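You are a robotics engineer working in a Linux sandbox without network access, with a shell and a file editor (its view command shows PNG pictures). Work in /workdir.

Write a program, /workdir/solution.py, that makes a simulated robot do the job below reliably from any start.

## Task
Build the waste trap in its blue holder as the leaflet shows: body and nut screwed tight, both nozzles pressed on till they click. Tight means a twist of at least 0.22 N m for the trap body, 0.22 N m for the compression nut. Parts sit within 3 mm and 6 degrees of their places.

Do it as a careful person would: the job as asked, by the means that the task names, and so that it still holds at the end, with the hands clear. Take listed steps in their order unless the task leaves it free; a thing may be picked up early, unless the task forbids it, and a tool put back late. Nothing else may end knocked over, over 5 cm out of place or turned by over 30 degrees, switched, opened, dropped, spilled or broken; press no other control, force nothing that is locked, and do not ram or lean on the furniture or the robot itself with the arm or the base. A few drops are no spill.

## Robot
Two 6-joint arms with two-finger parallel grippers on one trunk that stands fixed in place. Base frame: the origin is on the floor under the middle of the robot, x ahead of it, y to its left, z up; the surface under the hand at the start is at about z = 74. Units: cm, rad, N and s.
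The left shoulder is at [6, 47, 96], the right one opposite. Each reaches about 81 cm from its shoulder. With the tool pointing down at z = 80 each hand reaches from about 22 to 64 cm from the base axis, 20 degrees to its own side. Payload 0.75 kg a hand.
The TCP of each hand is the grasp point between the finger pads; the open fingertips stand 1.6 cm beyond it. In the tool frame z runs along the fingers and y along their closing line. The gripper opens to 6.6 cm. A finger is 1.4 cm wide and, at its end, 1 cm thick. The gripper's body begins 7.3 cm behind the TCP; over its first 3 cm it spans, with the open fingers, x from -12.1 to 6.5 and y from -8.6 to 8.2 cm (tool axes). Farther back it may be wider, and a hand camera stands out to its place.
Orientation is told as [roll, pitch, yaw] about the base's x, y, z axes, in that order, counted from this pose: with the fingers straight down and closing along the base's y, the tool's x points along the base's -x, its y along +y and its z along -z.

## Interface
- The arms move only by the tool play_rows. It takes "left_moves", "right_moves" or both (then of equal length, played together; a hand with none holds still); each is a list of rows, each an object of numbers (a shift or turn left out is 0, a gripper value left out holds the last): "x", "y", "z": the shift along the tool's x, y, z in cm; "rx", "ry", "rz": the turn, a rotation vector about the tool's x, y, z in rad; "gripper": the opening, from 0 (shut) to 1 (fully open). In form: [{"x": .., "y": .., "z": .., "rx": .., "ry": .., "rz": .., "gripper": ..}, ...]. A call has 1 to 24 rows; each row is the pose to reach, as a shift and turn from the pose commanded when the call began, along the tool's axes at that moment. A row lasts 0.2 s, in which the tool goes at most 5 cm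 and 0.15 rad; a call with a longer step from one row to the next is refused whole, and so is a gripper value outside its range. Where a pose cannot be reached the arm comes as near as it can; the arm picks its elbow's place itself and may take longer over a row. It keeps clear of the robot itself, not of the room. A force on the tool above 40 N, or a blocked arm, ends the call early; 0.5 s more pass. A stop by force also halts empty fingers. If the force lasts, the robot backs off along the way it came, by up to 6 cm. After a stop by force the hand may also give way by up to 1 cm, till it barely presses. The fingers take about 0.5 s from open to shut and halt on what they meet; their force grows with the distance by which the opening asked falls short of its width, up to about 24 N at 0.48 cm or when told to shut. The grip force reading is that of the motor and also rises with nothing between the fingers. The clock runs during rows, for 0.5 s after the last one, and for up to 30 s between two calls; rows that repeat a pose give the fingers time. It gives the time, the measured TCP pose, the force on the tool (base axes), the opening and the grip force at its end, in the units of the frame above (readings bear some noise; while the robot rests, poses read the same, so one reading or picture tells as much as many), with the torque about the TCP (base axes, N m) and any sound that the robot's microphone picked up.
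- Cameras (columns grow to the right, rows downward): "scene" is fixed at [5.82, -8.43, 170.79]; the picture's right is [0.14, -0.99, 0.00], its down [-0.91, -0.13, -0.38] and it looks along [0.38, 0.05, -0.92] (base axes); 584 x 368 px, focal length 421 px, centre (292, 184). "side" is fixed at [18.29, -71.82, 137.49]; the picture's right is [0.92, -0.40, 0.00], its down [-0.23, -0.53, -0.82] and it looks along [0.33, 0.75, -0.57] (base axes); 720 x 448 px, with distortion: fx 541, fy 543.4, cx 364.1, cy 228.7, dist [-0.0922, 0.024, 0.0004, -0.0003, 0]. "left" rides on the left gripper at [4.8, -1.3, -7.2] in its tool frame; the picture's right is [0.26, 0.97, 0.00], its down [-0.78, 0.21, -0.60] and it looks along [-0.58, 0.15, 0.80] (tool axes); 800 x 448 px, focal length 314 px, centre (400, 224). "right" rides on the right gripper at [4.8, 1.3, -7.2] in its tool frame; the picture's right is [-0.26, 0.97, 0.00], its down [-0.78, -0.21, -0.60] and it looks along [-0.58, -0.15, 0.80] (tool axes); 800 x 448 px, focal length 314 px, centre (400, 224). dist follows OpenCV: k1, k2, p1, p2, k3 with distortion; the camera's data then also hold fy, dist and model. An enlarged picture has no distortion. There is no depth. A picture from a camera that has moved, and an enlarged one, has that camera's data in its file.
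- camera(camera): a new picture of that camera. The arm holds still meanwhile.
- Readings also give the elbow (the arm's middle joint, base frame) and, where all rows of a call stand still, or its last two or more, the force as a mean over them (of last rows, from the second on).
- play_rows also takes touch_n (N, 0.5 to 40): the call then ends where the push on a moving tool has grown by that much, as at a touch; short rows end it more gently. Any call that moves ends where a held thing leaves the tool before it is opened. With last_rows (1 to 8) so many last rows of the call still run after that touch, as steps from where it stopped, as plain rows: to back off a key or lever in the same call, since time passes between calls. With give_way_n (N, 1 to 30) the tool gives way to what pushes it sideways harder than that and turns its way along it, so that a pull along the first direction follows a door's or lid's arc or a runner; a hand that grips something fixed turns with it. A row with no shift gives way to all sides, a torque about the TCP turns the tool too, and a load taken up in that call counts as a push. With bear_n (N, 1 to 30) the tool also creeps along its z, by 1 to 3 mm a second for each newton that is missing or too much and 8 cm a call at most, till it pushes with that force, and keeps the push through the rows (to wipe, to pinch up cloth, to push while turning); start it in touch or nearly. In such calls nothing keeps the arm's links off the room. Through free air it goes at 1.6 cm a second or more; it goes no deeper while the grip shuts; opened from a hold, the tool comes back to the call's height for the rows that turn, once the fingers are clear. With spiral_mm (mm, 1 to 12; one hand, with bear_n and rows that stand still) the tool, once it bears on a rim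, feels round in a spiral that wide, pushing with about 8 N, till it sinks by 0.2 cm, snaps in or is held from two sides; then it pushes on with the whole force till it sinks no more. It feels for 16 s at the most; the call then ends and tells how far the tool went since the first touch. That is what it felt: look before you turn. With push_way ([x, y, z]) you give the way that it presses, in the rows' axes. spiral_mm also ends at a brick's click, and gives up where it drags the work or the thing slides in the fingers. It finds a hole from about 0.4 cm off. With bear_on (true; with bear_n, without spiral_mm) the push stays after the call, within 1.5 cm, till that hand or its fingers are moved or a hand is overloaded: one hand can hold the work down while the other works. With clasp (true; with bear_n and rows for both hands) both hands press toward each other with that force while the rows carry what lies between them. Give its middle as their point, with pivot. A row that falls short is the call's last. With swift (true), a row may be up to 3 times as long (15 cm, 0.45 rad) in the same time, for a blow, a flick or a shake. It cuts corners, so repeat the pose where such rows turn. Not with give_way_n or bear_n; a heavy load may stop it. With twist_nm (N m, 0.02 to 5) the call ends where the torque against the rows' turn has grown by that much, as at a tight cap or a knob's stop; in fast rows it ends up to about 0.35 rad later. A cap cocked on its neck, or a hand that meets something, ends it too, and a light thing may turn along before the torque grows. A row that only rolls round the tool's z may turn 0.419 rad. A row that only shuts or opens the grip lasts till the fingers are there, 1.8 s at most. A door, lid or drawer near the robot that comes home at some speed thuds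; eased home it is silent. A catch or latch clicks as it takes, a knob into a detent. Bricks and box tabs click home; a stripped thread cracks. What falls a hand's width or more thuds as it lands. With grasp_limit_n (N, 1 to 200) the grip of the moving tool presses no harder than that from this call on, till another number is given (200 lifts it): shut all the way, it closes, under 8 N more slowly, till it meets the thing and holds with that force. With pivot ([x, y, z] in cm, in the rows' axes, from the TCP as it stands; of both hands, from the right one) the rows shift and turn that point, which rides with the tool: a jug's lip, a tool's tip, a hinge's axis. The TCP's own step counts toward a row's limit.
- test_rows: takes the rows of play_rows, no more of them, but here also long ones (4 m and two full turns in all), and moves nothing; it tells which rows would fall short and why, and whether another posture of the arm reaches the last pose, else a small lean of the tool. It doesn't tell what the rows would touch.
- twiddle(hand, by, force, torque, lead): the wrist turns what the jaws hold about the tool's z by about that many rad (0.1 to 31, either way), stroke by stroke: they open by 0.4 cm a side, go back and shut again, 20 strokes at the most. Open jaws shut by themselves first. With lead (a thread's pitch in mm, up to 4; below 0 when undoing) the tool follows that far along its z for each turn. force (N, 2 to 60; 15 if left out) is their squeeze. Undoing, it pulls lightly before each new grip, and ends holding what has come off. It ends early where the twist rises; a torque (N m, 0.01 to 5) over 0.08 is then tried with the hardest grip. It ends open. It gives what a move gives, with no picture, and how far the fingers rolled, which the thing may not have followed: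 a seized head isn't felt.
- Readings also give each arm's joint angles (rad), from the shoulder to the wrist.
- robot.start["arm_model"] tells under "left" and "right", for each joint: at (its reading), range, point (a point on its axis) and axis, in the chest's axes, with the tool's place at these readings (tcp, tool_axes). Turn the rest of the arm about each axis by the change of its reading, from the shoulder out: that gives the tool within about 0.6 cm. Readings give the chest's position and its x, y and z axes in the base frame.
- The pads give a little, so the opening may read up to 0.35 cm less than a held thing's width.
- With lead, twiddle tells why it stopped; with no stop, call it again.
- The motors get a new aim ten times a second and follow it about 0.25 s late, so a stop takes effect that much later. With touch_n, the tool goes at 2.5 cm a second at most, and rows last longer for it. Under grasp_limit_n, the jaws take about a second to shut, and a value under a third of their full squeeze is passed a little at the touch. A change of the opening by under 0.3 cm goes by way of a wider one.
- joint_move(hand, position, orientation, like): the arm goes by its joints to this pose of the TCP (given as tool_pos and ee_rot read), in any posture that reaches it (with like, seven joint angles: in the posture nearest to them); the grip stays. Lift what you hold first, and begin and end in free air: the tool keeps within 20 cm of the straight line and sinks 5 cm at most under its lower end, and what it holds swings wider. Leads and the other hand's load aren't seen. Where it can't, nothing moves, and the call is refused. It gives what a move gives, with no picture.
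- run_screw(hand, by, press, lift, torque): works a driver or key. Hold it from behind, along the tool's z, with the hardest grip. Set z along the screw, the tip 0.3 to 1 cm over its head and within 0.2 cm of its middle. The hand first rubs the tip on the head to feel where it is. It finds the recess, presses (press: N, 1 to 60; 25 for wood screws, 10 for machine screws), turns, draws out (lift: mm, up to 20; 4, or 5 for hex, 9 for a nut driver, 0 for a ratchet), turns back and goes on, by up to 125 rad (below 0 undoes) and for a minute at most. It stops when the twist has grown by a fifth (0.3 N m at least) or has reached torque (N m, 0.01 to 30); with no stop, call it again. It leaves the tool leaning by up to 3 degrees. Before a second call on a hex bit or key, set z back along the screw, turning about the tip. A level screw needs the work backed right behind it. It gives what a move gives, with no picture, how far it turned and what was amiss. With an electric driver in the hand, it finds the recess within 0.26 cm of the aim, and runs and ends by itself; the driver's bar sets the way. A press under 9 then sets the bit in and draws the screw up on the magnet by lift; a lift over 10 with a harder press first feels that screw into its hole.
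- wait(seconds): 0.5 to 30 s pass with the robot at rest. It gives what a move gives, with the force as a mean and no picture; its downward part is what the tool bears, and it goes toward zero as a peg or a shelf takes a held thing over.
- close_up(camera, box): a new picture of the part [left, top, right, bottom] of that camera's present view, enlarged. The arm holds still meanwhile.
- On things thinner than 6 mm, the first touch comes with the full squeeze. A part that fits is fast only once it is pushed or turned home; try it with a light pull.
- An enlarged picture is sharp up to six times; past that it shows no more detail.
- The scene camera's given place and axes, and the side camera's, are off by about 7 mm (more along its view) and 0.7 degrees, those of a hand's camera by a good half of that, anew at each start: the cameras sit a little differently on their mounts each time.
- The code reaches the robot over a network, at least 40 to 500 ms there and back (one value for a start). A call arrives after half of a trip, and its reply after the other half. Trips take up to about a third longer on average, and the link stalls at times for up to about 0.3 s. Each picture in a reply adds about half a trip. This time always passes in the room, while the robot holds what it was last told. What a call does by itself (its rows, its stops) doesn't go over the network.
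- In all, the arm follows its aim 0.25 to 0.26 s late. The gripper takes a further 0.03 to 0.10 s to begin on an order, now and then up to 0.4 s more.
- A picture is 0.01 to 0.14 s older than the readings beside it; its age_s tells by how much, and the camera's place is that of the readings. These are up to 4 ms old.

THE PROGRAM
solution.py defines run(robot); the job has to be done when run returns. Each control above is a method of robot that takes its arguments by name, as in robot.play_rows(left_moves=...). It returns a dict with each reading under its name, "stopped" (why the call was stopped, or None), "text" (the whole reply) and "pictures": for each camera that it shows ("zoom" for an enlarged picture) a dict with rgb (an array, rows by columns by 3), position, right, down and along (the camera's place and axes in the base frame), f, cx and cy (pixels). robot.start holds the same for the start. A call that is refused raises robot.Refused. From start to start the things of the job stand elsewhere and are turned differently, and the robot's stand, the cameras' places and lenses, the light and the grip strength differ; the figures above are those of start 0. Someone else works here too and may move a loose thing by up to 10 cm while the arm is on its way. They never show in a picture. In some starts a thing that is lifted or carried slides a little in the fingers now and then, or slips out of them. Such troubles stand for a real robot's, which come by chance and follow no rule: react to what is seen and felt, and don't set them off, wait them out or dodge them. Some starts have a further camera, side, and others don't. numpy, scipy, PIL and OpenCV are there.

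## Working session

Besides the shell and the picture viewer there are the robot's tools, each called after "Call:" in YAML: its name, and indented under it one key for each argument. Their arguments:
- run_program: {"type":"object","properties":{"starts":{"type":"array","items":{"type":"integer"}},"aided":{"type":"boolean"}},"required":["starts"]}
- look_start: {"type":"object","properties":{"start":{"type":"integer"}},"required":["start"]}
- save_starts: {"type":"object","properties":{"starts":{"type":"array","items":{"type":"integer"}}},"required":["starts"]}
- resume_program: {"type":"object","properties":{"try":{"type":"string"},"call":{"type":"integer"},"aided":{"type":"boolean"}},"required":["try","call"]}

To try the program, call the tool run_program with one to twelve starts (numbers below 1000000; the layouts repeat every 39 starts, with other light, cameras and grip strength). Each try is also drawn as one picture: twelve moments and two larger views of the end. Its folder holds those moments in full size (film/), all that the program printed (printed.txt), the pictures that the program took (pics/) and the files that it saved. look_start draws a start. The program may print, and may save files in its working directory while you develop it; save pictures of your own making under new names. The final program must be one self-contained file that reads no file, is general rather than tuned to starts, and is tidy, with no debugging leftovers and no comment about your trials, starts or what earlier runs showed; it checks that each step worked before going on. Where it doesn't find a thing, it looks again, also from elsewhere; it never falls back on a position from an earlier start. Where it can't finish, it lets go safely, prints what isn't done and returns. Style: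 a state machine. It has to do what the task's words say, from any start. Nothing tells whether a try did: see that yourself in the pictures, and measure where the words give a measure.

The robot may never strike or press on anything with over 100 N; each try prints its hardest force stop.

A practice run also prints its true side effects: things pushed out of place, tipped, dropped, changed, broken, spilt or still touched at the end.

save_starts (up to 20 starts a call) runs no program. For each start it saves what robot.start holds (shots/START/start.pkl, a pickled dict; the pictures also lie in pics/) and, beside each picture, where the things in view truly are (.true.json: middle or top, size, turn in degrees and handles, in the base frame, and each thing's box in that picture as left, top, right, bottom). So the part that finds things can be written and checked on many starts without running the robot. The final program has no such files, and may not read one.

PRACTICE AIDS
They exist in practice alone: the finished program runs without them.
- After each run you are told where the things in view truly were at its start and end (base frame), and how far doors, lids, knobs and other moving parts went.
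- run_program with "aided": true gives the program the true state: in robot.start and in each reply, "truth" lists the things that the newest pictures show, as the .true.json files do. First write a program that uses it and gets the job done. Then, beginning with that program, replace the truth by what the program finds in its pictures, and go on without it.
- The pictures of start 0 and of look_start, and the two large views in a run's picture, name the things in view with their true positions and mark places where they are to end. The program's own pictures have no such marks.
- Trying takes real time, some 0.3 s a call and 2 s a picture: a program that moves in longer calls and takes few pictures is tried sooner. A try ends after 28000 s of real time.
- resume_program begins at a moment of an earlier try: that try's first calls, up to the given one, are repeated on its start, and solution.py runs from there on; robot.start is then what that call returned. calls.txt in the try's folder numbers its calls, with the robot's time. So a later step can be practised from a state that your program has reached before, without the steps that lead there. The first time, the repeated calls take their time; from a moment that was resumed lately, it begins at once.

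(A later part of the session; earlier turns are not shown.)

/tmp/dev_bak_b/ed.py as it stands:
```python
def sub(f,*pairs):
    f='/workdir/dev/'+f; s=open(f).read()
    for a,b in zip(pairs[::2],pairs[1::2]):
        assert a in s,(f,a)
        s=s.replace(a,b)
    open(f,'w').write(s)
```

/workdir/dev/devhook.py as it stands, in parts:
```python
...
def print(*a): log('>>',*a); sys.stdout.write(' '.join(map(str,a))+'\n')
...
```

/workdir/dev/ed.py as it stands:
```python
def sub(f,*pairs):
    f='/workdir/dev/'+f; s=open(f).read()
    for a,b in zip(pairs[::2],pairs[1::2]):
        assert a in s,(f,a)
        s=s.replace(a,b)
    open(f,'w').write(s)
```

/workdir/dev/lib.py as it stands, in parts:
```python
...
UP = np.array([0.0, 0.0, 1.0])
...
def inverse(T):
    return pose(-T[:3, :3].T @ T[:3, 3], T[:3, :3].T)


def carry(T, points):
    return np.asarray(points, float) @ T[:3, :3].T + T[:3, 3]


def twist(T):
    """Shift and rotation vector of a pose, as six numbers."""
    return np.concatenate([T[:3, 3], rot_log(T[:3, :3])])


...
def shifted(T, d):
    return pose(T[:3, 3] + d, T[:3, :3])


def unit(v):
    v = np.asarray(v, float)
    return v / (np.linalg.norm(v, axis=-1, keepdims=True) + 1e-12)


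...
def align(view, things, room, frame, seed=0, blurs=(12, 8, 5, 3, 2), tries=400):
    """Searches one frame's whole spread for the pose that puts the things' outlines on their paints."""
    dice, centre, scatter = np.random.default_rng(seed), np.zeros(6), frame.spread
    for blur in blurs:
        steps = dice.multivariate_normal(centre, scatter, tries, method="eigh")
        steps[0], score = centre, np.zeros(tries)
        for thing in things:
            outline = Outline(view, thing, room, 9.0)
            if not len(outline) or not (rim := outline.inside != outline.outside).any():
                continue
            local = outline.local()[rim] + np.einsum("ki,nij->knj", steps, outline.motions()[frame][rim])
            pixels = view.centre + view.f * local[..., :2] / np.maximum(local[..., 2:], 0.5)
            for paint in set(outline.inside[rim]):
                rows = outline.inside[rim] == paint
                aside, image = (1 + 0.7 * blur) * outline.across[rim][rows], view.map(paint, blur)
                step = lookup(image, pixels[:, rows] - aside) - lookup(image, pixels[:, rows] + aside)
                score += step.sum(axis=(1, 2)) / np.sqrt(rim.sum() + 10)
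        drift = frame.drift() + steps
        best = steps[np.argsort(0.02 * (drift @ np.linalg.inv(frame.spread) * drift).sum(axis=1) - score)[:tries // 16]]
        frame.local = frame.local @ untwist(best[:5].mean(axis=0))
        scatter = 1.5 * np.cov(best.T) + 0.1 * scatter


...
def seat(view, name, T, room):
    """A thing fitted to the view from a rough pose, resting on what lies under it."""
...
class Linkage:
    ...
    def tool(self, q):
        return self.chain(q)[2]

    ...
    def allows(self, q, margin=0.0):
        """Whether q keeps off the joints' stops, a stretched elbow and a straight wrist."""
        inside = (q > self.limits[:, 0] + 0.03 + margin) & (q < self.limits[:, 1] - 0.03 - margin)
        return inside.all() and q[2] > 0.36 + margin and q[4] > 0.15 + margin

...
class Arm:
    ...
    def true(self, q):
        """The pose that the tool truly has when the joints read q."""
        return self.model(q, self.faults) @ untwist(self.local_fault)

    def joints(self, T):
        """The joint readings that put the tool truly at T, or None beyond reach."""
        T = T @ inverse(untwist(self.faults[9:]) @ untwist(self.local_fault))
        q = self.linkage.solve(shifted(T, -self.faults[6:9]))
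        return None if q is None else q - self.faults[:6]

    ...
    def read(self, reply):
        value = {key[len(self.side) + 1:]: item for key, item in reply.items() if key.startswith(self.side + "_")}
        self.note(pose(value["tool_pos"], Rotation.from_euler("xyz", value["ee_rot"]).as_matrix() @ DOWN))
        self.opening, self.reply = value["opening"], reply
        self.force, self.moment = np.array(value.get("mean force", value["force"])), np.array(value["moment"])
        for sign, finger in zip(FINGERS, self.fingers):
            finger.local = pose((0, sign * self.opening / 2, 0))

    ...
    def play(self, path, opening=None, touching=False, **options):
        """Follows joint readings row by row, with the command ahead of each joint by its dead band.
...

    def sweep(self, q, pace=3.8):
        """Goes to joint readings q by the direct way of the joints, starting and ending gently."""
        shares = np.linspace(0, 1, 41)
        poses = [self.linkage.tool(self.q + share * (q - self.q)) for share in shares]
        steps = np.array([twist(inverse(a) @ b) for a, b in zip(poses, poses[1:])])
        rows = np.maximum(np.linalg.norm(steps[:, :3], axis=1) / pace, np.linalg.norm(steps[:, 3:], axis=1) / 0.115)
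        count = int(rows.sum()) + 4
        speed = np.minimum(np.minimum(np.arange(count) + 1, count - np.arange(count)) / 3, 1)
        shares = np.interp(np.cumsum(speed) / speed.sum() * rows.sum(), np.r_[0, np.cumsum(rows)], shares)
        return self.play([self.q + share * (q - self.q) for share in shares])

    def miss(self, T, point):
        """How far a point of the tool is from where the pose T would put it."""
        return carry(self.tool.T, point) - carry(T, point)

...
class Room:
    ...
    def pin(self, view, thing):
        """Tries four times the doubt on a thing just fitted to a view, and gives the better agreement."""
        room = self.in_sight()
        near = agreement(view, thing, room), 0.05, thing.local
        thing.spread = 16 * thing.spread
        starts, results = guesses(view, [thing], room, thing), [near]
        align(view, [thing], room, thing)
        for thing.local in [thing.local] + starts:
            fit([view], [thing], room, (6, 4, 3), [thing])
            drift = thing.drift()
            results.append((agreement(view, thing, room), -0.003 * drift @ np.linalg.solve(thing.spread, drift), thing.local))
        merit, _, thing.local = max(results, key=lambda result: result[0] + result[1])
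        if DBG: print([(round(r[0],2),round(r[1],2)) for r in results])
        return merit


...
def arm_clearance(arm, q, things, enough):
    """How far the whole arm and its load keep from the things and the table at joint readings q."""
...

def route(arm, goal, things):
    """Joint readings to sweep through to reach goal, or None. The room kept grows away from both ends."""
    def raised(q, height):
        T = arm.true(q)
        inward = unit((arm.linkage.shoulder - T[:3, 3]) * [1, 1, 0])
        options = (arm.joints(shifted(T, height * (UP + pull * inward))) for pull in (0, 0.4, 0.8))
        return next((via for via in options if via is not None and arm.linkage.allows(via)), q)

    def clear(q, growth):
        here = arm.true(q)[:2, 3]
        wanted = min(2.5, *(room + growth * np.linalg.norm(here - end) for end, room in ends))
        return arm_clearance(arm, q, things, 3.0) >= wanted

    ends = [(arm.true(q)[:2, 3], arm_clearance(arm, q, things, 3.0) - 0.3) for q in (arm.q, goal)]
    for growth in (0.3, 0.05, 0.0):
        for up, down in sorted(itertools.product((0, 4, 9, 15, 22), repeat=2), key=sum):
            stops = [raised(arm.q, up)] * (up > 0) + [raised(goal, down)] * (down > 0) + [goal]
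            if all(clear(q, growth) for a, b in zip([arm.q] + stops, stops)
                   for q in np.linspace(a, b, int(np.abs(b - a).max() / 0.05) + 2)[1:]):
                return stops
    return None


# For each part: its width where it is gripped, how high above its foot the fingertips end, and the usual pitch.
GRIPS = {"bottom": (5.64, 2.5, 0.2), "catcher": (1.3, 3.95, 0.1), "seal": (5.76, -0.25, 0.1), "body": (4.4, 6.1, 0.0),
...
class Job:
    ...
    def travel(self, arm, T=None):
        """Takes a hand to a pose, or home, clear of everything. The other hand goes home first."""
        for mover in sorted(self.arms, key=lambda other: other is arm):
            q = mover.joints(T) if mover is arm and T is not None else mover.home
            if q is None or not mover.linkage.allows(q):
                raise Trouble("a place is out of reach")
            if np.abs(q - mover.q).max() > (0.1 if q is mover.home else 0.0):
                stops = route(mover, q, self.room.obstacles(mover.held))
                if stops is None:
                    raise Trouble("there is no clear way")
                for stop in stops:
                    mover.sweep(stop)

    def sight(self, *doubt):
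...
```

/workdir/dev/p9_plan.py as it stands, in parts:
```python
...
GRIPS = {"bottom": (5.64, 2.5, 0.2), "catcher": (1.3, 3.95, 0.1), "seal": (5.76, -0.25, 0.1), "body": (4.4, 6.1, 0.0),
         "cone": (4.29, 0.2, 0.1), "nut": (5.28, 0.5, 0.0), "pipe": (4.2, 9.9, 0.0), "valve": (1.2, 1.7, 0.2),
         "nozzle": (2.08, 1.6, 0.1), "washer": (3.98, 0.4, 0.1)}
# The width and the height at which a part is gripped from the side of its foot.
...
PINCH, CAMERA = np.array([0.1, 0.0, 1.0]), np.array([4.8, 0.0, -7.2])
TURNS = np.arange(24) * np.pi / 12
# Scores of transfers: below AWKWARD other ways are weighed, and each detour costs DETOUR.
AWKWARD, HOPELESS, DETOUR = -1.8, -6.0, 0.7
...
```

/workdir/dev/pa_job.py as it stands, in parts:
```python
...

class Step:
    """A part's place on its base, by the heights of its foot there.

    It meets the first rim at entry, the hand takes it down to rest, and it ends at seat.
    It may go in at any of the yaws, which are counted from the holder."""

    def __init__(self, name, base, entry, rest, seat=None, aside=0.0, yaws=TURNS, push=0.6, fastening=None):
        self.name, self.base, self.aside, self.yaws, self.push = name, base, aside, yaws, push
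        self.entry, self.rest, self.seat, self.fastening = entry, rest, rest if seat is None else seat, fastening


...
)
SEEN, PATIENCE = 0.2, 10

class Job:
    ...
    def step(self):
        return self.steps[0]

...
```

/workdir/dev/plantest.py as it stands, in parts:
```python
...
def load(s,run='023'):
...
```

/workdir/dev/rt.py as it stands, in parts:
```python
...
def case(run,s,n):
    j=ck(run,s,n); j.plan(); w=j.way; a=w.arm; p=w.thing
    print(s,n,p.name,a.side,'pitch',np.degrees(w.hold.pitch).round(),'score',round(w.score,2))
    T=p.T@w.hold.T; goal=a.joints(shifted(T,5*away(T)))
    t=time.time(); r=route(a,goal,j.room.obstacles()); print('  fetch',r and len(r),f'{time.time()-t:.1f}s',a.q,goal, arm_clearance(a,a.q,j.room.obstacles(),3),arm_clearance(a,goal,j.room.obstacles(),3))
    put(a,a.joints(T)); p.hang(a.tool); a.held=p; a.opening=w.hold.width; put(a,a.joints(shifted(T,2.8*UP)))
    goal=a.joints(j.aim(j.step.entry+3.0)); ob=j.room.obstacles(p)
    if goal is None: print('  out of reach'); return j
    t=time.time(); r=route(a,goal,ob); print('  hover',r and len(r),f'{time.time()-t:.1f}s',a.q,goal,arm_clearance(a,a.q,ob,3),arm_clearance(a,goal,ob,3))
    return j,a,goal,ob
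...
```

```bash
cd /workdir; for s in 81 86 90; do echo "== $s"; awk '/^insert|^press/{p=1} /^release|^hover|^recover/{p=0} p' runs/024_start$s/log.txt | grep -v 'after' | sed 's/  \. touch//; s/ op .*//; s/  */ /g' | cut -c1-90 | awk '/^insert|^press/{printf "\n%s %s:", $1, $4; next} {printf " |%s", $0}' ; echo; done
```

```text
== 81

insert bottom: | [-0.01 -0.02 1.89] lean 0.1 yaw -60 F [-3. -3. 2.] | [0.11 0.1 1.15] lean 0.3 yaw -61 F [-0. -0. 9.]
insert catcher: | [-0.01 -0.08 5.05] lean 0.0 yaw -15 F [-1. -0. 1.] | [ 0.03 -0.26 4.24] lean 0.4 yaw -16 F [-2. -2. 3.] | [ 0.03 -0.13 3.5 ] lean 0.1 yaw -15 F [-0. 1. 3.] | [-0.02 -0.07 2.76] lean 0.0 yaw -15 F [1. 2. 3.] | [ 0.05 -0.07 2.12] lean 0.2 yaw -15 F [0. 2. 5.]
insert seal: | [0.15 0.01 5.35] lean 0.3 yaw -30 F [ 6. -7. 2.] | [-0.01 -0.02 4.36] lean 0.0 yaw -30 F [ 6. -9. -1.] | [ 0.23 -0.06 4.12] lean 0.4 yaw -30 F [ 4. -6. 6.]
insert body: | [-0.02 0.12 5.33] lean 0.4 yaw 97 F [ 8. 12. -1.]
insert cone: | [-0.14 -0.01 8.05] lean 0.9 yaw 75 F [-8. -5. 2.] | [-0.18 0.04 8.05] lean 0.8 yaw 75 F [-7. -5. 2.] | [-0.08 -0. 7.7 ] lean 0.8 yaw 75 F [-7. -4. 3.]
insert nut: | [ 0.04 -0.09 7.44] lean 0.3 yaw 29 F [5. 4. 3.]
insert pipe: | [ 0.16 -0.05 7.8 ] lean 0.3 yaw 90 F [ 4. 4. -3.] | [ 0.17 -0.11 6.61] lean 0.5 yaw 90 F [ -9. -11. -4.] | [0.03 0.02 5.83] lean 0.3 yaw 90 F [ 9. 11. -0.] | [ 0.02 -0.03 4.74] lean 0.3 yaw 89 F [2. 2. 2.] | [-0.11 0.12 3.97] lean 0.4 yaw 89 F [7. 8. 8.]
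insert valve: | [ 0.11 -0.13 8.94] lean 0.3 yaw -15 F [ 8. -10. 5.] | [ 0.1 -0.16 8.16] lean 0.1 yaw -15 F [ 12. -15. 4.] | [-0. -0.25 7.96] lean 0.3 yaw -15 F [ 13. -16. 9.]
insert valve: | [0.03 0.05 9.49] lean 0.5 yaw -60 F [-7. -5. -0.] | [ 0.09 -0. 9.42] lean 0.5 yaw -60 F [-5. -3. 1.] | [ 0. -0.01 8.84] lean 0.4 yaw -61 F [-8. -5. -0.] | [0.07 0.05 8.68] lean 0.4 yaw -60 F [-8. -4. -1.] | [ 0.05 -0.02 8.56] lean 0.6 yaw -60 F [-8. -5. -0.] | [ 0.06 -0.12 8.08] lean 0.4 yaw -60 F [-8. -4. 2.]
insert nozzle: | [ 0.14 0.3 10.45] lean 0.1 yaw 30 F [ 8. 10. -4.] | [0.04 0.35 9.82] lean 0.4 yaw 30 F [ 6. 7. -4.] | [0.11 0.36 9.19] lean 0.2 yaw 30 F [12. 14. -1.] | [0.35 0.38 8.78] lean 0.4 yaw 30 F [5. 7. 7.] | ! [376] | heard: snap | [0.39 0.45 8.45] lean 0.4 yaw 30 F [-0. 3. 5.]
press nozzle:
insert nozzle: | [ 0.11 0.19 10.12] lean 0.4 yaw 0 F [-6. -6. -2.] | [0.05 0.15 9.46] lean 0.2 yaw -0 F [-7. -7. -2.] | [-0.11 -0.15 8.94] lean 0.4 yaw -1 F [-5. -6. 1.] | [-0.13 -0.27 8.57] lean 0.4 yaw -1 F [-6. -6. 2.]
press nozzle: | [-0.14 -0.39 8.52] lean 0.7 yaw -1 F [-0. -3. 9.] | ! [403] | heard: snap | [-0.17 -0.5 8.36] lean 1.2 yaw -0 F [-5. -7. 12.]
insert pipe: | [-0.22 0.23 3.96] lean 0.6 yaw 89 F [-1. 1. 7.]
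insert washer: | [ 0.02 -0. 11.04] lean 0.3 yaw -45 F [-4. -6. 1.]
== 86

insert bottom: | [-0.05 -0.05 1.6 ] lean 0.1 yaw -60 F [ 5. -9. 2.] | [ 0.02 -0.14 1.16] lean 0.3 yaw -60 F [-3. 4. 9.]
insert catcher: | [-0.06 -0.04 4.51] lean 0.4 yaw 0 F [ 11. -16. -1.] | [-0.07 -0.04 3.82] lean 0.3 yaw 0 F [-2. 4. 2.] | [-0.01 -0.12 3.19] lean 0.3 yaw 0 F [-2. 3. 3.] | [ 0.04 -0.06 2.34] lean 0.1 yaw 0 F [ 2. -2. 1.] | [ 0.27 -0.04 2.16] lean 0.7 yaw -0 F [-4. 5. 7.]
insert seal: | [-0.09 0.05 5.12] lean 0.3 yaw -29 F [-1. 3. 2.] | [-0.14 -0.07 4.34] lean 0.6 yaw -30 F [-7. 10. 2.] | [ 0.14 -0.1 4.22] lean 0.5 yaw -30 F [-6. 10. 8.] | [ 0.24 -0.12 4.13] lean 0.7 yaw -30 F [ 2. -3. 2.] | [ 0.26 -0.12 4.06] lean 0.7 yaw -32 F [ 7. -10. 3.]
insert body: | [ 0.14 -0.09 5.36] lean 0.3 yaw 97 F [ 13. -18. 2.]
insert cone: | [0.34 0.13 7.91] lean 0.9 yaw 45 F [ 5. -9. 5.] | [0.39 0.09 7.91] lean 0.9 yaw 45 F [ 5. -7. 4.] | [0.38 0.13 7.89] lean 1.0 yaw 45 F [ 9. -12. 5.] | [0.28 0.11 7.9 ] lean 1.0 yaw 45 F [ 10. -13. 3.] | [0.32 0.06 7.87] lean 1.0 yaw 45 F [ 9. -13. 1.] | [0.31 0.21 7.86] lean 0.9 yaw 45 F [ 10. -14. 2.] | . look 191 l [ 0.03 -0.09 0.02] [-0.1 0. -0. ]  | . pin cone 0.60
insert cone: | [0.28 0.14 7.87] lean 0.9 yaw 46 F [ 8. -10. 6.] | [0.4 0.15 7.88] lean 1.1 yaw 46 F [ 7. -8. 6.] | [0.29 0.1 7.89] lean 0.9 yaw 46 F [ 8. -10. 4.] | [0.29 0.09 7.9 ] lean 1.0 yaw 45 F [ 10. -13. 3.] | [0.25 0.14 7.91] lean 0.9 yaw 45 F [ 7. -9. 2.] | [0.29 0.2 7.9 ] lean 1.0 yaw 45 F [ 8. -12. 3.] | . look 204 l [ 0.14 0.04 -0.03] [ 0.1 -0.1 0. ]  | . pin cone 0.61
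insert cone: | [0.2 0.15 7.88] lean 0.6 yaw 46 F [ 2. -3. 4.] | [0.25 0.21 7.91] lean 0.9 yaw 45 F [ 3. -4. 5.] | [0.28 0.17 7.88] lean 1.0 yaw 46 F [ 5. -6. 3.] | [0.26 0.24 7.89] lean 1.0 yaw 45 F [ 9. -11. 3.] | [0.17 0.38 7.88] lean 0.9 yaw 45 F [ 9. -13. 2.] | [0.34 0.15 7.93] lean 0.9 yaw 45 F [ 6. -9. 2.] | . look 218 l [ 0.09 0.02 -0.03] [ 0. -0.1 0. ]  | . pin cone 0.62
insert cone: | [0.4 0.17 7.85] lean 1.3 yaw 46 F [ 8. -11. 6.] | [0.36 0.16 7.84] lean 1.3 yaw 45 F [ 8. -11. 6.] | [0.17 0.1 7.85] lean 1.1 yaw 45 F [ 10. -11. 6.] | [0.21 0.2 7.86] lean 1.2 yaw 45 F [ 10. -13. 2.] | [0.21 0.1 7.89] lean 1.0 yaw 45 F [ 8. -11. 4.] | [0.33 0.16 7.89] lean 1.0 yaw 45 F [ 9. -13. 4.] | . look 232 l [ 0.11 0.06 -0.03] [ 0.1 -0.1 0.1]  | . pin cone 0.61
insert cone: | [0.36 0.06 7.78] lean 1.2 yaw 46 F [ 1. -2. 5.] | [0.49 0.11 7.8 ] lean 1.2 yaw 45 F [ 8. -10. 7.] | [0.17 0.09 7.8 ] lean 1.1 yaw 46 F [ 10. -14. 2.] | [0.36 0.14 7.84] lean 1.2 yaw 45 F [ 10. -12. 2.] | [0.34 0.17 7.84] lean 1.1 yaw 45 F [ 8. -10. 1.] | [0.42 0.16 7.82] lean 1.0 yaw 45 F [ 9. -13. 4.] | . look 246 l [ 0.05 0.01 -0.04] [ 0. -0. 0.]  | . pin cone 0.59
insert cone: | [0.31 0.08 7.82] lean 0.9 yaw 45 F [ 7. -9. 7.] | [0.3 0.12 7.81] lean 0.7 yaw 45 F [ 8. -9. 8.] | [0.32 0.04 7.82] lean 0.7 yaw 45 F [ 8. -11. 1.] | [0.33 0.08 7.83] lean 0.7 yaw 45 F [ 8. -14. 3.] | [0.27 0.09 7.82] lean 0.7 yaw 45 F [ 9. -14. 2.] | [0.38 0.18 7.85] lean 0.6 yaw 45 F [ 10. -14. 2.] | . look 261 l [ 0.06 -0.05 -0.04] [-0.1 -0. -0. ]  | . pin cone 0.59
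insert cone: | [0.08 0.07 7.74] lean 0.5 yaw 46 F [ 1. -2. 3.]
insert nut: | [-0.16 0.01 7.84] lean 0.4 yaw -30 F [-3. -3. 3.] | [ 0.04 -0.01 7.14] lean 0.2 yaw -30 F [-2. -3. 5.]
insert pipe: | [-0.24 0.08 7.6 ] lean 0.2 yaw 90 F [2. 2. 2.] | [-0.05 0.07 6.45] lean 0.2 yaw 90 F [4. 4. 2.] | [-0.12 0.17 5.48] lean 0.2 yaw 90 F [2. 2. 4.] | [-0.1 0.11 4.42] lean 0.1 yaw 90 F [0. 0. 4.] | [-0.22 0.31 4.01] lean 0.6 yaw 91 F [3. 5. 7.]
insert valve: | [-0.02 0.15 9.29] lean 0.1 yaw -30 F [-4. -3. -7.] | [-0.04 0.18 8.72] lean 0.1 yaw -30 F [-0. -1. -7.] | [-0. 0.04 8.04] lean 0.2 yaw -30 F [ 5. 7. -4.]
insert valve: | [-0.05 -0.02 9.39] lean 0.3 yaw 15 F [-1. 3. 1.] | [-0.06 0.04 8.71] lean 0.2 yaw 15 F [ 8. -12. 4.] | [-0.16 0.11 8. ] lean 0.3 yaw 15 F [ 13. -20. 6.]
insert nozzle: | [-0.01 -0.03 10.02] lean 0.4 yaw -30 F [ 4. -6. 1.] | [ 0. -0.21 9.31] lean 0.2 yaw -30 F [ 7. -8. 4.] | [ 0.05 -0.37 8.93] lean 0.6 yaw -30 F [ 7. -7. 10.] | [ 0.01 -0.47 8.83] lean 0.6 yaw -30 F [ 9. -8. 10.] | ! [508] | heard: snap | [ 0.01 -0.49 8.59] lean 0.8 yaw -30 F [ 10. -10. 6.]
press nozzle:
insert nozzle: | [-0. 0.2 10.23] lean 0.5 yaw 31 F [-4. -4. 0.] | [0.07 0.03 9.49] lean 0.2 yaw 30 F [-1. -1. 2.] | [-0.14 -0.13 8.98] lean 0.2 yaw 30 F [ 2. -0. 5.] | [-0.08 -0.3 8.73] lean 0.6 yaw 30 F [1. 2. 6.] | [-0.05 -0.43 8.6 ] lean 0.8 yaw 30 F [4. 3. 9.]
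press nozzle: | ! [537] | heard: snap | [-0.17 -0.44 8.48] lean 0.6 yaw 30 F [-1. -3. 5.]
insert nozzle: | [-0.08 -0.42 8.59] lean 0.6 yaw 33 F [ 6. 4. 13.]
press nozzle:
insert washer: | [ 0.14 0.03 11.56] lean 0.3 yaw -30 F [16. 19. 5.] | [ 0.08 -0.06 11.17] lean 0.2 yaw -30 F [-3. -3. 1.]
== 90

insert bottom: | [ 0.14 -0.05 2.13] lean 0.5 yaw -0 F [-5. 7. 2.] | [ 0.18 -0.03 1.23] lean 0.3 yaw -0 F [-1. 1. 4.]
insert catcher: | [-0.01 0.19 4.68] lean 0.4 yaw -15 F [ 6. -6. 3.] | [0.02 0.04 3.77] lean 0.3 yaw -15 F [-4. 3. 2.] | [0.01 0.14 2.84] lean 0.3 yaw -15 F [ 2. -3. 3.] | [ 0.04 -0.1 2.11] lean 0.1 yaw -15 F [ 3. -5. 5.]
insert seal: | [-0.01 0.06 5.4 ] lean 0.2 yaw -45 F [-8. 10. 5.] | [-0. 0.05 4.72] lean 0.2 yaw -45 F [-2. 3. 3.] | [-0.01 0.02 4.13] lean 0.3 yaw -46 F [-2. 1. 4.] | [ 0.12 -0.1 4.07] lean 0.5 yaw -46 F [ 7. -9. 11.]
insert body: | [0.44 0.27 5.46] lean 0.6 yaw 97 F [-5. 6. 3.] | [ 0.11 -0.2 5.25] lean 0.6 yaw 97 F [ 1. -1. 6.]
insert cone: | [ 0.19 -0.16 7.88] lean 0.5 yaw 75 F [-8. 17. 4.] | [-0.01 0.01 7.52] lean 0.2 yaw 75 F [-8. 19. 0.]
insert nut: | [-0.13 -0.02 7.54] lean 0.0 yaw 45 F [ 9. -10. 6.] | [0.08 0.18 7.19] lean 0.6 yaw 44 F [ 9. -10. 11.]
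insert pipe: | [-0.06 0.01 7.7 ] lean 0.5 yaw 90 F [ 0. 3. -2.] | [-0.14 -0.01 7.33] lean 0.6 yaw 90 F [-13. -17. -5.] | [-0.09 -0. 6.68] lean 0.4 yaw 90 F [ -9. -14. -6.] | [-0.12 0.08 5.78] lean 0.5 yaw 90 F [ -9. -12. -5.] | [-0.08 -0.02 4.55] lean 0.3 yaw 90 F [-7. -9. -6.] | [-0.23 0.04 3.96] lean 0.6 yaw 90 F [-2. -4. -1.]
insert valve: | [ 0.04 -0.05 8.88] lean 0.2 yaw -0 F [ 4. -4. 4.] | [ 0.08 -0.04 8.09] lean 0.2 yaw -1 F [-0. 1. 3.]
insert valve: | [0.06 0.17 9.03] lean 0.1 yaw 15 F [ 1. 0. -4.] | [0.15 0.08 8.29] lean 0.5 yaw 15 F [-1. -1. -6.] | [ 0.16 -0.03 8. ] lean 0.6 yaw 15 F [ 6. 9. -0.]
insert nozzle: | [ 0.15 0.03 10.01] lean 0.6 yaw -0 F [11. -8. 3.] | [ 0.13 -0.1 9.24] lean 0.2 yaw -0 F [10. -9. 3.] | [ 0.11 -0.23 8.92] lean 0.3 yaw -0 F [ 9. -6. 6.] | [ 0.07 -0.3 8.79] lean 0.8 yaw -0 F [ 8. -5. 6.] | ! [405] | heard: snap | [-0.03 -0.07 8.5 ] lean 0.4 yaw -0 F [ 9. -8. 5.]
press nozzle:
insert nozzle: | [-0.09 0.16 10.2 ] lean 0.4 yaw 60 F [ 3. 4. -6.] | [-0.01 0.03 9.82] lean 0.1 yaw 60 F [-2. -3. -6.] | [ 0.02 -0.04 9.25] lean 0.3 yaw 60 F [ 6. 8. -3.] | [-0. -0.21 9.01] lean 0.5 yaw 59 F [ 3. 5. -3.] | [-0.13 -0.27 8.87] lean 0.7 yaw 60 F [ 7. 9. -0.] | [-0.19 -0.13 9. ] lean 0.6 yaw 60 F [-8. -9. -2.] | [-0.07 -0.56 8.89] lean 0.8 yaw 59 F [ -9. -14. -1.] | [-0.08 -0.65 8.82] lean 0.8 yaw 59 F [-10. -14. -1.] | [-0.1 -0.66 8.79] lean 0.9 yaw 59 F [ -9. -14. -1.] | . look 467 r [-0.04 -0.03 0.02] [-0. 0. 0.]  | . pin nozzle 0.38
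press nozzle: | [-0.2 -0.48 8.78] lean 0.6 yaw 59 F [14. 17. 3.] | [-0.15 -0.7 8.66] lean 1.4 yaw 59 F [3. 1. 9.] | ! [470] | heard: snap | [-0.03 -0.77 8.41] lean 1.8 yaw 59 F [ 6. 6. 15.]
insert pipe: | [0.06 0.11 4.04] lean 0.7 yaw 90 F [-3. 3. -1.]
insert washer: | [ 0.01 0.11 11.42] lean 0.4 yaw 60 F [-7. -8. -2.] | [-0.03 -0.04 11.2 ] lean 0.4 yaw 60 F [-4. -4. -1.] | [-0.13 -0.12 11.35] lean 0.6 yaw 60 F [-6. -7. -1.] | [-0.07 0.05 10.97] lean 0.2 yaw 60 F [ -9. -10. 0.]
```

```bash
cd /workdir; ls shots; python3 - <<'E'
import json,glob,numpy as np
for s in range(25):
    fs=glob.glob(f'/workdir/shots/{s}/**/*scene*.true.json',recursive=True)
    if not fs: print(s,'none'); continue
    d=json.load(open(fs[0])); d=d if isinstance(d,list) else d.get('things',d)
    if s==0: print(d[0], [u['name'] for u in d])
    h=[u for u in d if 'holder' in u['name']]
    c=np.array(h[0]['centre'][:2]) if h else None
    print(s,c,' '.join(f"{u['name'].split()[-1][:3] if u['name']!='cone washer' else 'con'}{np.round(np.array(u['centre'][:2])-c).astype(int).tolist()}".replace(' ','')+(f"t{u['tilt']:.0f}" if u['tilt']>3 else '') for u in d if u['name'] in ('inlet washer','cone washer','check valve','hose nozzle','compression nut','inlet pipe') and np.linalg.norm(np.array(u['centre'][:2])-c)<17))
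E
```

```text
0
1
10
11
12
13
14
15
16
17
18
19
2
20
21
22
23
24
3
4
5
6
7
8
9
{'name': 'trap bottom', 'centre': [49.5, -4.0, 76.8], 'size': [5.6, 5.6, 5.6], 'yaw': -172.0, 'tilt': 0, 'foot_top_z': [74.0, 79.6], 'box': [286, 154, 308, 180]} ['trap bottom', 'crumb catcher', 'large seal', 'cone washer', 'inlet pipe', 'check valve', 'check valve', 'inlet washer', 'trap body', 'compression nut', 'hose nozzle', 'hose nozzle', 'cloth rail', 'white jet', 'parts board', 'hub nut']Traceback (most recent call last):
  File "<stdin>", line 9, in <module>
  File "<stdin>", line 9, in <genexpr>
TypeError: unsupported operand type(s) for -: 'float' and 'NoneType'
```

```bash
cd /workdir; ls runs/*/ck_0[01]*_choose.pkl | sed 's/runs\///' | awk -F'[_/]' '{s=substr($2,6); print s%39, $1, s}' | sort -n | awk '{a[$1]=a[$1]" "$2":"$3} END{for(k in a) print k, a[k]}' | sort -n; ls dev/old; sed -n 1,40p dev/data.py
```

```text
0  023:39 024:78
1  023:40 024:79
2  023:41 024:80
3  024:81
4  023:43
5  023:44 024:83
6  023:45
7  024:85
8  024:86
9  023:48 024:87
10  024:88
11  023:50
12  023:51 024:90
13  022:13
15  023:54 024:93
18  022:18
20  023:59
23  023:62 024:101
e1.py
e10.py
e11.py
e2.py
e3.py
e4.py
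e5.py
e6.py
e7.py
e8.py
e9.py
q1.py
import pickle,glob,numpy as np,cv2
def load(s):
    d=sorted(glob.glob(f'/workdir/runs/008_start{s}'))[0]
    L=pickle.load(open(d+'/log.pkl','rb'))
    pic=lambda e:list(e['reply']['pictures'].values())[0]
    L['scene']=[pic(e) for e in L['log'] if e['tag']=='scene'][0]
    L['tiles']=[pic(e) for e in L['log'] if e['tag']=='tile']
    L['look']={e['args']['camera']:(pic(e),e['state']) for e in L['log'] if e['tag']=='lookout'}
    return L
def mosaic(whole,tiles,zoom=3):
    rgb=cv2.resize(whole['rgb'],None,fx=zoom,fy=zoom,interpolation=cv2.INTER_CUBIC)
    out=dict(whole,rgb=rgb,f=whole['f']*zoom,cx=whole['cx']*zoom,cy=whole['cy']*zoom)
    for t in tiles:
        k=out['f']/t['f']
        M=np.array([[k,0,out['cx']-.5-k*(t['cx']-.5)],[0,k,out['cy']-.5-k*(t['cy']-.5)]])
        cv2.warpAffine(t['rgb'],M,rgb.shape[1::-1],rgb,cv2.INTER_LINEAR,cv2.BORDER_TRANSPARENT)
    return out
```

```bash
cd /workdir/dev; mkdir -p bak/c; cp p[0-9a-z]_*.py devhook.py bak/c/; python3 - <<'E'
from ed import sub
import re
sub('p8_room.py',"        if DBG: print([(round(r[0],2),round(r[1],2)) for r in results])\n","")
s=open('p7_arm.py').read()
a=s.index("    def sweep("); b=s.index("    def miss(")
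s=s[:a]+'''    def sweep(self, *stops):
        """Goes through joint readings by the direct way of the joints, starting and ending gently."""
        fine = np.vstack([self.q] + [np.linspace(a, b, int(np.abs(b - a).max() / 0.04) + 2)[1:]
                                     for a, b in zip((self.q, *stops), stops)])
        poses = [self.linkage.tool(q) for q in fine]
        steps = np.array([twist(inverse(a) @ b) for a, b in zip(poses, poses[1:])])
        rows = np.maximum(np.linalg.norm(steps[:, :3], axis=1) / 3.8, np.linalg.norm(steps[:, 3:], axis=1) / 0.115)
        gone = np.cumsum(rows) - rows / 2
        times = np.r_[0, np.cumsum(rows / np.minimum(0.25 + 0.3 * np.minimum(gone, rows.sum() - gone), 1))]
        ticks = np.linspace(0, times[-1], int(times[-1]) + 2)[1:]
        return self.play(list(np.column_stack([np.interp(ticks, times, angles) for angles in fine.T])))

'''+s[b:]
open('p7_arm.py','w').write(s)
s=open('p9_plan.py').read()
a=s.index("def route("); b=s.index("# For each part: its width")
s=s[:a]+'''def climb(arm, q, things):
    """Yields joint readings, each with its clearance, that lead from q up and into the open in short steps."""
    options = [q]
    while options:
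        rated = [(via, arm_clearance(arm, via, things, 3.0)) for via in options]
        q, room = max(rated, key=lambda option: option[1] + 0.15 * arm.true(option[0])[2, 3])
        yield q, room
        T = arm.true(q)
        inward = unit((arm.linkage.shoulder - T[:3, 3]) * [1, 1, 0])
        slants = [0 * UP, inward, 3 * inward, -inward, np.cross(UP, inward), np.cross(inward, UP)]
        options = [arm.joints(shifted(T, 3 * unit(UP + slant))) for slant in slants] + [q - 0.05 * np.eye(6)[1]]
        options = [via for via in options
                   if via is not None and arm.linkage.allows(via) and np.abs(via - q).max() < 0.4]


def route(arm, goal, things):
    """Joint readings that lead to goal with as much room as may be, or None: up, across, and down."""
    up, down = (list(itertools.islice(climb(arm, q, things), 10)) for q in (arm.q, goal))
    for wanted in (2.5, 1.5, 0.8):
        for i, j in sorted(itertools.product(range(len(up)), range(len(down))), key=sum):
            (a, room_a), (b, room_b) = up[i], down[j]
            between = np.linspace(a, b, int(np.abs(b - a).max() / 0.05) + 3)[1:-1]
            if min(room_a, room_b) >= wanted and all(arm_clearance(arm, q, things, 3.0) >= wanted for q in between):
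                return [q for q, _ in up[1:i + 1] + down[j::-1]]
    return None


'''+s[b:]
s=s.replace('''    for thing in things:
        local = carry(inverse(thing.T), points)
        for piece''','''    for thing in things:
        local = carry(inverse(thing.T), points)
        if (np.linalg.norm(local - thing.solid.middle, axis=1) - needs).min() > thing.solid.radius + enough:
            continue
        for piece''')
open('p9_plan.py','w').write(s)
sub('pa_job.py','''                for stop in stops:
                    mover.sweep(stop)
''','''                mover.sweep(*stops)
''')
E
cat p[0-9a-z]_*.py > lib.py; sed -i 's/j.step.entry+3.0/j.step.entry+2.0/' rt.py; python3 rt.py
```

```text
83 230 nut right pitch 20.0 score -0.45
  fetch 4 0.4s [ 0.99  0.46  1.5   0.03  0.69 -0.12] [ 1.03  0.38  2.01 -0.55  0.65  1.44] 2.2033542839540963 2.8983523436422556
  hover 6 0.4s [ 1.01  0.44  2.   -0.59  0.6   1.46] [ 1.    0.55  1.28  0.01  0.96 -0.09] 2.0010425318888423 1.9395055865129374
80 364 valve left pitch 29.0 score -1.5
  fetch 3 0.4s [ 0.09 -0.61  2.13  0.02  1.61  0.08] [ 1.13  0.72  1.38 -0.1   0.55  0.12] 3 1.1122700918717898
  hover 9 0.4s [ 1.13  0.79  1.31 -0.1   0.55  0.11] [ 0.95  0.63  0.96  0.04  1.06 -0.15] 0.3861240502575809 1.9062419587547734
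85 420 nozzle left pitch 6.0 score -0.02
  fetch 8 0.4s [ 0.69  0.49  1.22  0.29  1.05 -0.81] [ 0.76  0.4   1.88  0.04  0.79 -0.69] 2.25090750686581 1.1042214474148597
  hover 7 0.4s [ 0.77  0.45  1.88  0.04  0.73 -0.69] [ 0.66  0.49  1.09 -0.03  1.47 -0.2 ] 1.038902535733414 1.6902654822672907
86 390 valve right pitch 11.0 score -1.03
  fetch 6 0.4s [0.88 0.42 1.26 0.02 1.06 0.06] [ 0.77  0.37  1.93  0.24  0.68 -0.99] 2.3342969213182703 2.0619212519896593
  hover 9 0.5s [ 0.78  0.42  1.93  0.26  0.63 -1.  ] [ 0.92  0.8   0.58  0.06  1.53 -0.17] 1.6740868340010953 1.9039260918348455
88 351 valve left pitch 29.0 score -2.08
  fetch 8 0.6s [ 0.9   0.1   1.88 -0.5   0.55  0.72] [ 0.56  1.05  0.72  0.52  1.37 -1.63] 2.1420149068665486 0.2641077455317987
  hover 6 0.3s [ 0.59  1.09  0.72  0.52  1.33 -1.63] [ 0.82  0.48  1.23  0.27  1.01 -0.58] 0.05856421107983001 1.929663110564115
90 422 nozzle right pitch 40.0 score -1.02
  fetch 2 0.3s [ 0.09 -0.62  2.12  0.02  1.62  0.09] [ 0.65  1.01  0.9   0.68  0.9  -1.26] 3 2.318613076696301
  hover 6 0.4s [ 0.67  1.09  0.79  0.67  0.9  -1.22] [ 0.92  0.41  1.37  0.11  0.67 -0.18] 1.837928668313172 1.690189929887526
79 458 washer left pitch 6.0 score -0.64
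  fetch 9 0.6s [ 0.96  0.63  0.85  0.07  1.55 -0.02] [ 0.68  0.58  1.6   0.11  0.87 -0.32] 2.5933730428897315 0.839749866203285
  hover 10 0.5s [ 0.68  0.63  1.59  0.12  0.82 -0.32] [ 0.95  0.65  0.82  0.08  1.56 -0.03] 0.9614826582396641 1.9999999999999432
78 391 valve right pitch -43.0 score -2.3
  fetch 10 1.7s [ 0.41  0.57  1.56 -0.02  0.94 -0.14] [ 1.21  0.62  1.83 -1.13  1.01  2.27] 3 2.353163346431153
  hover 11 1.1s [ 1.16  0.67  1.82 -1.18  0.97  2.29] [0.55 0.72 0.9  0.69 1.72 1.34] 1.282758421815974 1.929236953639284
```

```bash
cd /workdir/dev; python3 - <<'E'
from ed import sub
s=open('p9_plan.py').read()
a=s.index("def climb("); b=s.index("def route(")
s=s[:a]+'''def climb(arm, q, things):
    """Joint readings, each with its clearance, that lead from q up and into the open in short steps."""
    steps = [(q, arm_clearance(arm, q, things, 3.0))]
    for _ in range(9):
        (q, room), T = steps[-1], arm.true(steps[-1][0])
        inward = unit((arm.linkage.shoulder - T[:3, 3]) * [1, 1, 0])
        slants = [0 * UP, inward, 3 * inward, -inward, np.cross(UP, inward), np.cross(inward, UP)]
        options = [arm.joints(shifted(T, 3 * unit(UP + slant))) for slant in slants] + [q - 0.05 * np.eye(6)[1]]
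        rated = [(via, arm_clearance(arm, via, things, 3.0)) for via in options
                 if via is not None and arm.linkage.allows(via) and np.abs(via - q).max() < 0.4]
        if not (rated := [option for option in rated if option[1] > min(room, 0.8) - 0.3]):
            break
        steps.append(max(rated, key=lambda option: option[1] + 0.15 * arm.true(option[0])[2, 3]))
    return steps


'''+s[b:]
s=s.replace("    up, down = (list(itertools.islice(climb(arm, q, things), 10)) for q in (arm.q, goal))\n","    up, down = climb(arm, arm.q, things), climb(arm, goal, things)\n")
open('p9_plan.py','w').write(s)

# steps move in front of the planner
j=open('pa_job.py').read()
a=j.index("class Step:"); b=j.index("SEEN, PATIENCE")
j=j[:a]+j[b:]
open('pa_job.py','w').write(j)
open('p3_steps.py','w').write('''# ---------------------------------------------------------------- what the leaflet shows

TURNS = np.arange(24) * np.pi / 12
THREAD_PITCH, THREAD_ANGLE, TIGHT = 0.31, 15.83, 0.38
ACROSS = -np.pi / 2


class Step:
    """A part's place on its base, by the heights of its foot there.

    It meets the first rim at entry and the last at rim, the hand takes it down to rest, and it ends at seat.
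    It may go in at any of the yaws, which are counted from the holder."""

    def __init__(self, name, base, entry, rim, rest, seat, aside=0.0, yaws=TURNS, stride=0.6, fastening=None):
        self.name, self.base, self.aside, self.yaws = name, base, aside, yaws
        self.entry, self.rim, self.rest, self.seat, self.stride, self.fastening = entry, rim, rest, seat, stride, fastening


PIPE = Step("pipe", "body", 8.55, 7.8, 4.0, 4.0, yaws=(ACROSS, -ACROSS), stride=1.0)
STEPS = (
    Step("bottom", "holder", 2.82, 2.82, 1.2, 1.2, yaws=TURNS[::4], stride=0.8),
    Step("catcher", "bottom", 5.6, 5.6, 2.1, 2.1, stride=0.9),
    Step("seal", "bottom", 5.6, 5.6, 4.0, 4.0),
    Step("body", "bottom", 5.6, 5.7, 5.28, 4.5, yaws=(ACROSS + THREAD_ANGLE,), fastening="thread"),
    Step("cone", "body", 7.8, 7.9, 7.62, 7.42),
    Step("nut", "body", 8.25, 7.8, 7.32, 6.47, fastening="thread"),
    PIPE,
    Step("valve", "pipe", 9.5, 9.5, 8.0, 8.0, aside=4.8),
    Step("valve", "pipe", 9.5, 9.5, 8.0, 8.0, aside=-4.8),
    Step("nozzle", "pipe", 10.8, 9.5, 9.0, 8.55, aside=4.8, fastening="click"),
    Step("nozzle", "pipe", 10.8, 9.5, 9.0, 8.55, aside=-4.8, fastening="click"),
    Step("washer", "pipe", 11.5, 11.5, 10.9, 10.77),
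)
# How high above its rest each part comes in from the side.
LIFT = {step.name: step.entry + 2.0 - step.rest for step in STEPS}


''')
sub('p9_plan.py',"TURNS = np.arange(24) * np.pi / 12\n","",
'"valve": (1.2, 1.7, 0.2)','"valve": (1.2, 1.85, 0.2)','"washer": (3.98, 0.4, 0.1)}','"washer": (3.98, 0.65, 0.1)}')
E
grep -n "touch" ../runs/024_start*/log.txt | head -0; for s in 79 80 85 88 93 101 78 83 87; do echo "== $s"; awk '/^insert|^press/{p=1} /^release|^hover|^recover/{p=0} p' ../runs/024_start$s/log.txt | grep -v 'after\|look\|pin' | sed 's/  \. touch//; s/ lean.*F.*\( -\?[0-9]*\)\.\].*/ F\1/; s/  */ /g' | cut -c1-50 | awk '/^insert|^press/{printf "\n%s %s:", $1, $4; next} {printf "|%s", $0}' | grep -E "body|cone|seal|washer|nut" | cut -c1-330| head -9 ; done
```

```text
== 79
insert seal:| [ 0.1 -0.07 5.19] F 3| [ 0.12 -0.11 4.51] F 3| [ 0.09 -0.18 4.1 ] F 6
insert body:| [ 0.05 -0.16 5.36] F 3
insert cone:| [0.05 0.06 7.92] F 2| [0.01 0.07 7.91] F 2| [0.08 0.1 7.72] F 4
insert nut:| [0.04 0.03 7.75] F 1| [0.08 0.03 7.19] F 3
insert washer:| [-0.14 -0.06 11.26] F 2| [-0.14 -0. 11.24] F 7| [-0.26 -0.02 11.25] F 5| [-0.31 -0.09 11.28] F 11| [-0.34 -0.12 11.26] F 11| [-0.42 -0.13 11.28] F 12
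insert washer:| [ 0.19 0.07 11.3 ] F -5| [-0.17 0.01 11.24] F 8| [-0.23 0. 11.24] F 6| [-0.25 -0.03 11.28] F 12| [-0.28 -0.02 11.3 ] F 8| [-0.26 -0.06 11.28] F 12
insert washer:| [ 0.02 -0.04 11.33] F 4| [-0.2 0.01 11.26] F 7| [-0.1 0.01 11.3 ] F -1| [-0.16 -0.03 11.29] F 4| [-0.15 0.02 11.29] F 3| [-0.26 -0.05 11.28] F 8
insert washer:| [ 0.06 -0.02 11.34] F -1| [-0.12 0.02 11.27] F 5| [ 0.13 -0.02 11.34] F -0| [-0.11 0.04 11.29] F 2| [-0.23 -0.02 11.31] F 11| [-0.19 -0.01 11.3 ] F 12
insert washer:| [ 0.01 0.08 11.3 ] F -2| [-0.23 0.03 11.26] F 10| [-0.19 0.01 11.31] F 4| [-0.22 -0.01 11.31] F 1| [-0.21 -0. 11.31] F 6| [-0.23 -0.01 11.3 ] F 10
== 80
insert seal:| [0.05 0.09 5.29] F 1| [0.04 0.11 4.54] F 0| [0.03 0.15 4.12] F 3
insert body:| [0.01 0.05 5.39] F -2
insert cone:| [0.24 0.07 7.67] F 2
insert nut:| [-0.05 -0.08 8.11] F -2| [0. 0.11 7.83] F -3| [0.02 0. 7.51] F -4| [-0.01 0.09 7.32] F -2
insert washer:| [-0.13 0.1 11.38] F 8| [-0.21 0.19 11.35] F 16| [-0.15 0.12 11.35] F 13| [-0.39 0.18 11.38] F 6| [-0.22 0.29 11.36] F 4| [-0.27 0.19 11.34] F 4
insert washer:| [-0.23 0.03 11.38] F 11| [-0.23 0.15 11.35] F 13| [-0.04 0.17 11.33] F 11| [-0.15 0.24 11.36] F 7| [-0.23 0.21 11.38] F 6| [-0.22 0.34 11.35] F 4
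insert washer:| [-0.07 0.02 11.31] F 6| [-0.17 0.23 11.31] F 7| [-0.02 0.13 11.32] F 10| [-0.26 0.36 11.37] F 11| [-0.2 0.37 11.35] F 4| [-0.24 0.32 11.38] F 7
insert washer:| [-0.19 -0.02 11.31] F 4| [-0.38 0.17 11.33] F 14| [-0.21 0.07 11.3 ] F 11| [-0.4 0.36 11.3 ] F 13| [-0.36 0.25 11.36] F 6| [-0.31 0.21 11.32] F 5
insert washer:| [-0.3 0.03 11.38] F 7| [-0.47 0.1 11.37] F 13| [-0.25 0.09 11.38] F 8| [-0.38 0.2 11.4 ] F 6| [-0.61 0.33 11.4 ] F 4| [-0.43 0.39 11.39] F 6
== 85
insert seal:| [-0.18 -0.12 5.11] F 3| [-0.13 -0.11 4.3 ] F 3| [ 0.07 -0.12 4.02] F 9
insert body:| [-0.11 -0.11 5.26] F 2
insert cone:| [0.1 0.17 7.46] F 4
insert nut:| [-0.1 -0.05 7.62] F 2| [0.12 0. 7.25] F 8
== 88
insert seal:| [ 0.08 -0.01 5.19] F 1| [ 0.18 -0.14 4.74] F -2| [ 0.18 -0.17 4.33] F 4| [ 0.1 -0.23 4.05] F 8
insert body:| [ 0.16 -0.04 5.27] F -1
insert cone:| [-0.08 0.02 7.35] F 3
insert nut:| [-0.09 0.01 7.98] F -5| [-0.03 0.07 7.39] F -6
== 93
insert seal:| [-0.02 -0.05 4.97] F 4| [-0.03 -0.11 4.13] F 2| [ 0. -0.23 4.06] F 10
insert body:| [-0.14 -0.14 5.26] F 4
insert cone:| [0.14 0.08 7.79] F 11| [0.09 0.08 7.79] F 7| [0.11 0.08 7.79] F 5| [0.25 0.11 7.82] F 7| [0.29 0.12 7.81] F 10| [0.27 0.19 7.72] F 7
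insert nut:| [ 0.07 -0.03 7.42] F 3
insert washer:| [-0.07 -0.06 11.43] F 4| [-0.22 -0.07 11.39] F 7| [-0.18 -0.09 11.42] F 3| [-0.14 -0.1 11.42] F 1| [-0.24 -0.19 11.42] F 2| [-0.29 -0.15 11.41] F 4
== 101
insert seal:| [-0.08 0.23 4.9 ] F 3| [0.02 0.05 4.33] F 6| [0.07 0.03 4.17] F 13| [0.08 0.03 4.11] F 12
insert body:| [-0.04 -0. 5.32] F 11
insert cone:| [-0.05 -0.01 7.51] F 3
insert nut:| [-0.18 0.05 7.63] F 4| [0.04 0.11 7.3 ] F 10
insert washer:| [-0.15 -0.09 11.28] F 8| [-0.26 -0.18 11.28] F 12| [-0.27 -0.22 11.28] F 14| [-0.39 -0.23 11.33] F 5| [-0.36 -0.24 11.34] F 8| [-0.28 -0.13 11.32] F 10
insert washer:| [-0.19 0.01 11.24] F 7| [-0.24 -0.17 11.23] F 13| [-0.31 -0.18 11.22] F 12| [-0.35 -0.22 11.25] F 5| [-0.2 -0.07 11.26] F 7| [-0.36 -0.13 11.29] F 9
insert washer:| [-0.11 -0.12 11.28] F 10| [-0.12 -0.13 11.28] F 11| [-0.16 -0.08 11.28] F 13| [-0.23 -0.14 11.33] F 7| [-0.23 -0.12 11.33] F 12| [-0.25 -0.19 11.33] F 9
insert washer:| [ 0.03 -0.19 11.3 ] F 7| [-0.21 -0.19 11.32] F 11| [-0.23 -0.18 11.32] F 11| [-0.36 -0.17 11.34] F 5| [-0.36 -0.13 11.35] F 8| [-0.37 -0.33 11.39] F 8
insert washer:| [-0.17 -0.06 11.29] F 9| [-0.23 -0.04 11.29] F 11| [-0.18 -0.07 11.3 ] F 5| [-0.26 -0.13 11.33] F 4| [-0.24 -0.18 11.35] F 4| [-0.32 -0.17 11.35] F 10
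== 78
insert seal:| [ 0.09 -0.04 5.22] F 1| [ 0.02 -0.15 4.59] F 2| [ 0.07 -0.16 4.26] F 4| [ 0.04 -0.22 4.08] F 4
insert body:| [ 0.07 -0.22 5.33] F 3
insert cone:| [0.03 0.15 7.75] F 5| [0.02 0.28 7.72] F 9
insert nut:| [-0.02 0.05 7.74] F 1| [-0.03 0.11 7.17] F 6
== 83
insert seal:| [0.1 0.06 5.32] F -2| [ 0.14 -0.02 5.03] F -3| [ 0.19 -0.05 5.01] F 0| [ 0.26 -0.06 5.16] F 3| [ 0.23 -0.07 5.02] F 5| [ 0.25 -0.2 4.83] F 6| [ 0.27 -0.12 4.81] F -2| [ 0.27 -0.12 4.83] F 1| [ 0.28 -0.19 4.63] F 4| [ 0.22 -0.12 4.62] F -2| [ 0.25 -0.15 4.34] F -2| [ 0.18 -0.14 4.05] F -1
insert body:| [ 0.03 -0.09 5.58] F 11| [-0.07 -0.36 5.48] F 10| [ 0.02 -0.23 5.32] F 14
insert cone:| [-0.05 0.16 7.63] F 5
insert nut:| [-0.1 -0.11 7.8 ] F 2| [-0.02 0.03 7.15] F 5
== 87
insert seal:| [0.15 0.11 5.18] F -3| [ 0.33 -0.05 4.99] F -1| [ 0.35 -0.04 4.94] F 3| [ 0.32 -0.14 4.89] F 5| [ 0.42 -0.19 4.72] F 7| [ 0.34 -0.14 4.64] F -1| [ 0.35 -0.14 4.64] F 2| [ 0.38 -0.18 4.59] F 7| [ 0.45 -0.28 4.4 ] F 7| [ 0.39 -0.15 4.15] F -2| [ 0.37 -0.1 3.97] F -2
insert body:| [ 0.14 -0.05 5.31] F -3
insert cone:| [-0.33 0.15 7.79] F 8| [-0.34 0.19 7.78] F 8| [-0.17 0.16 7.72] F 1
insert nut:| [-0.09 0.1 7.59] F -0| [0.04 0.21 7.14] F 10
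```

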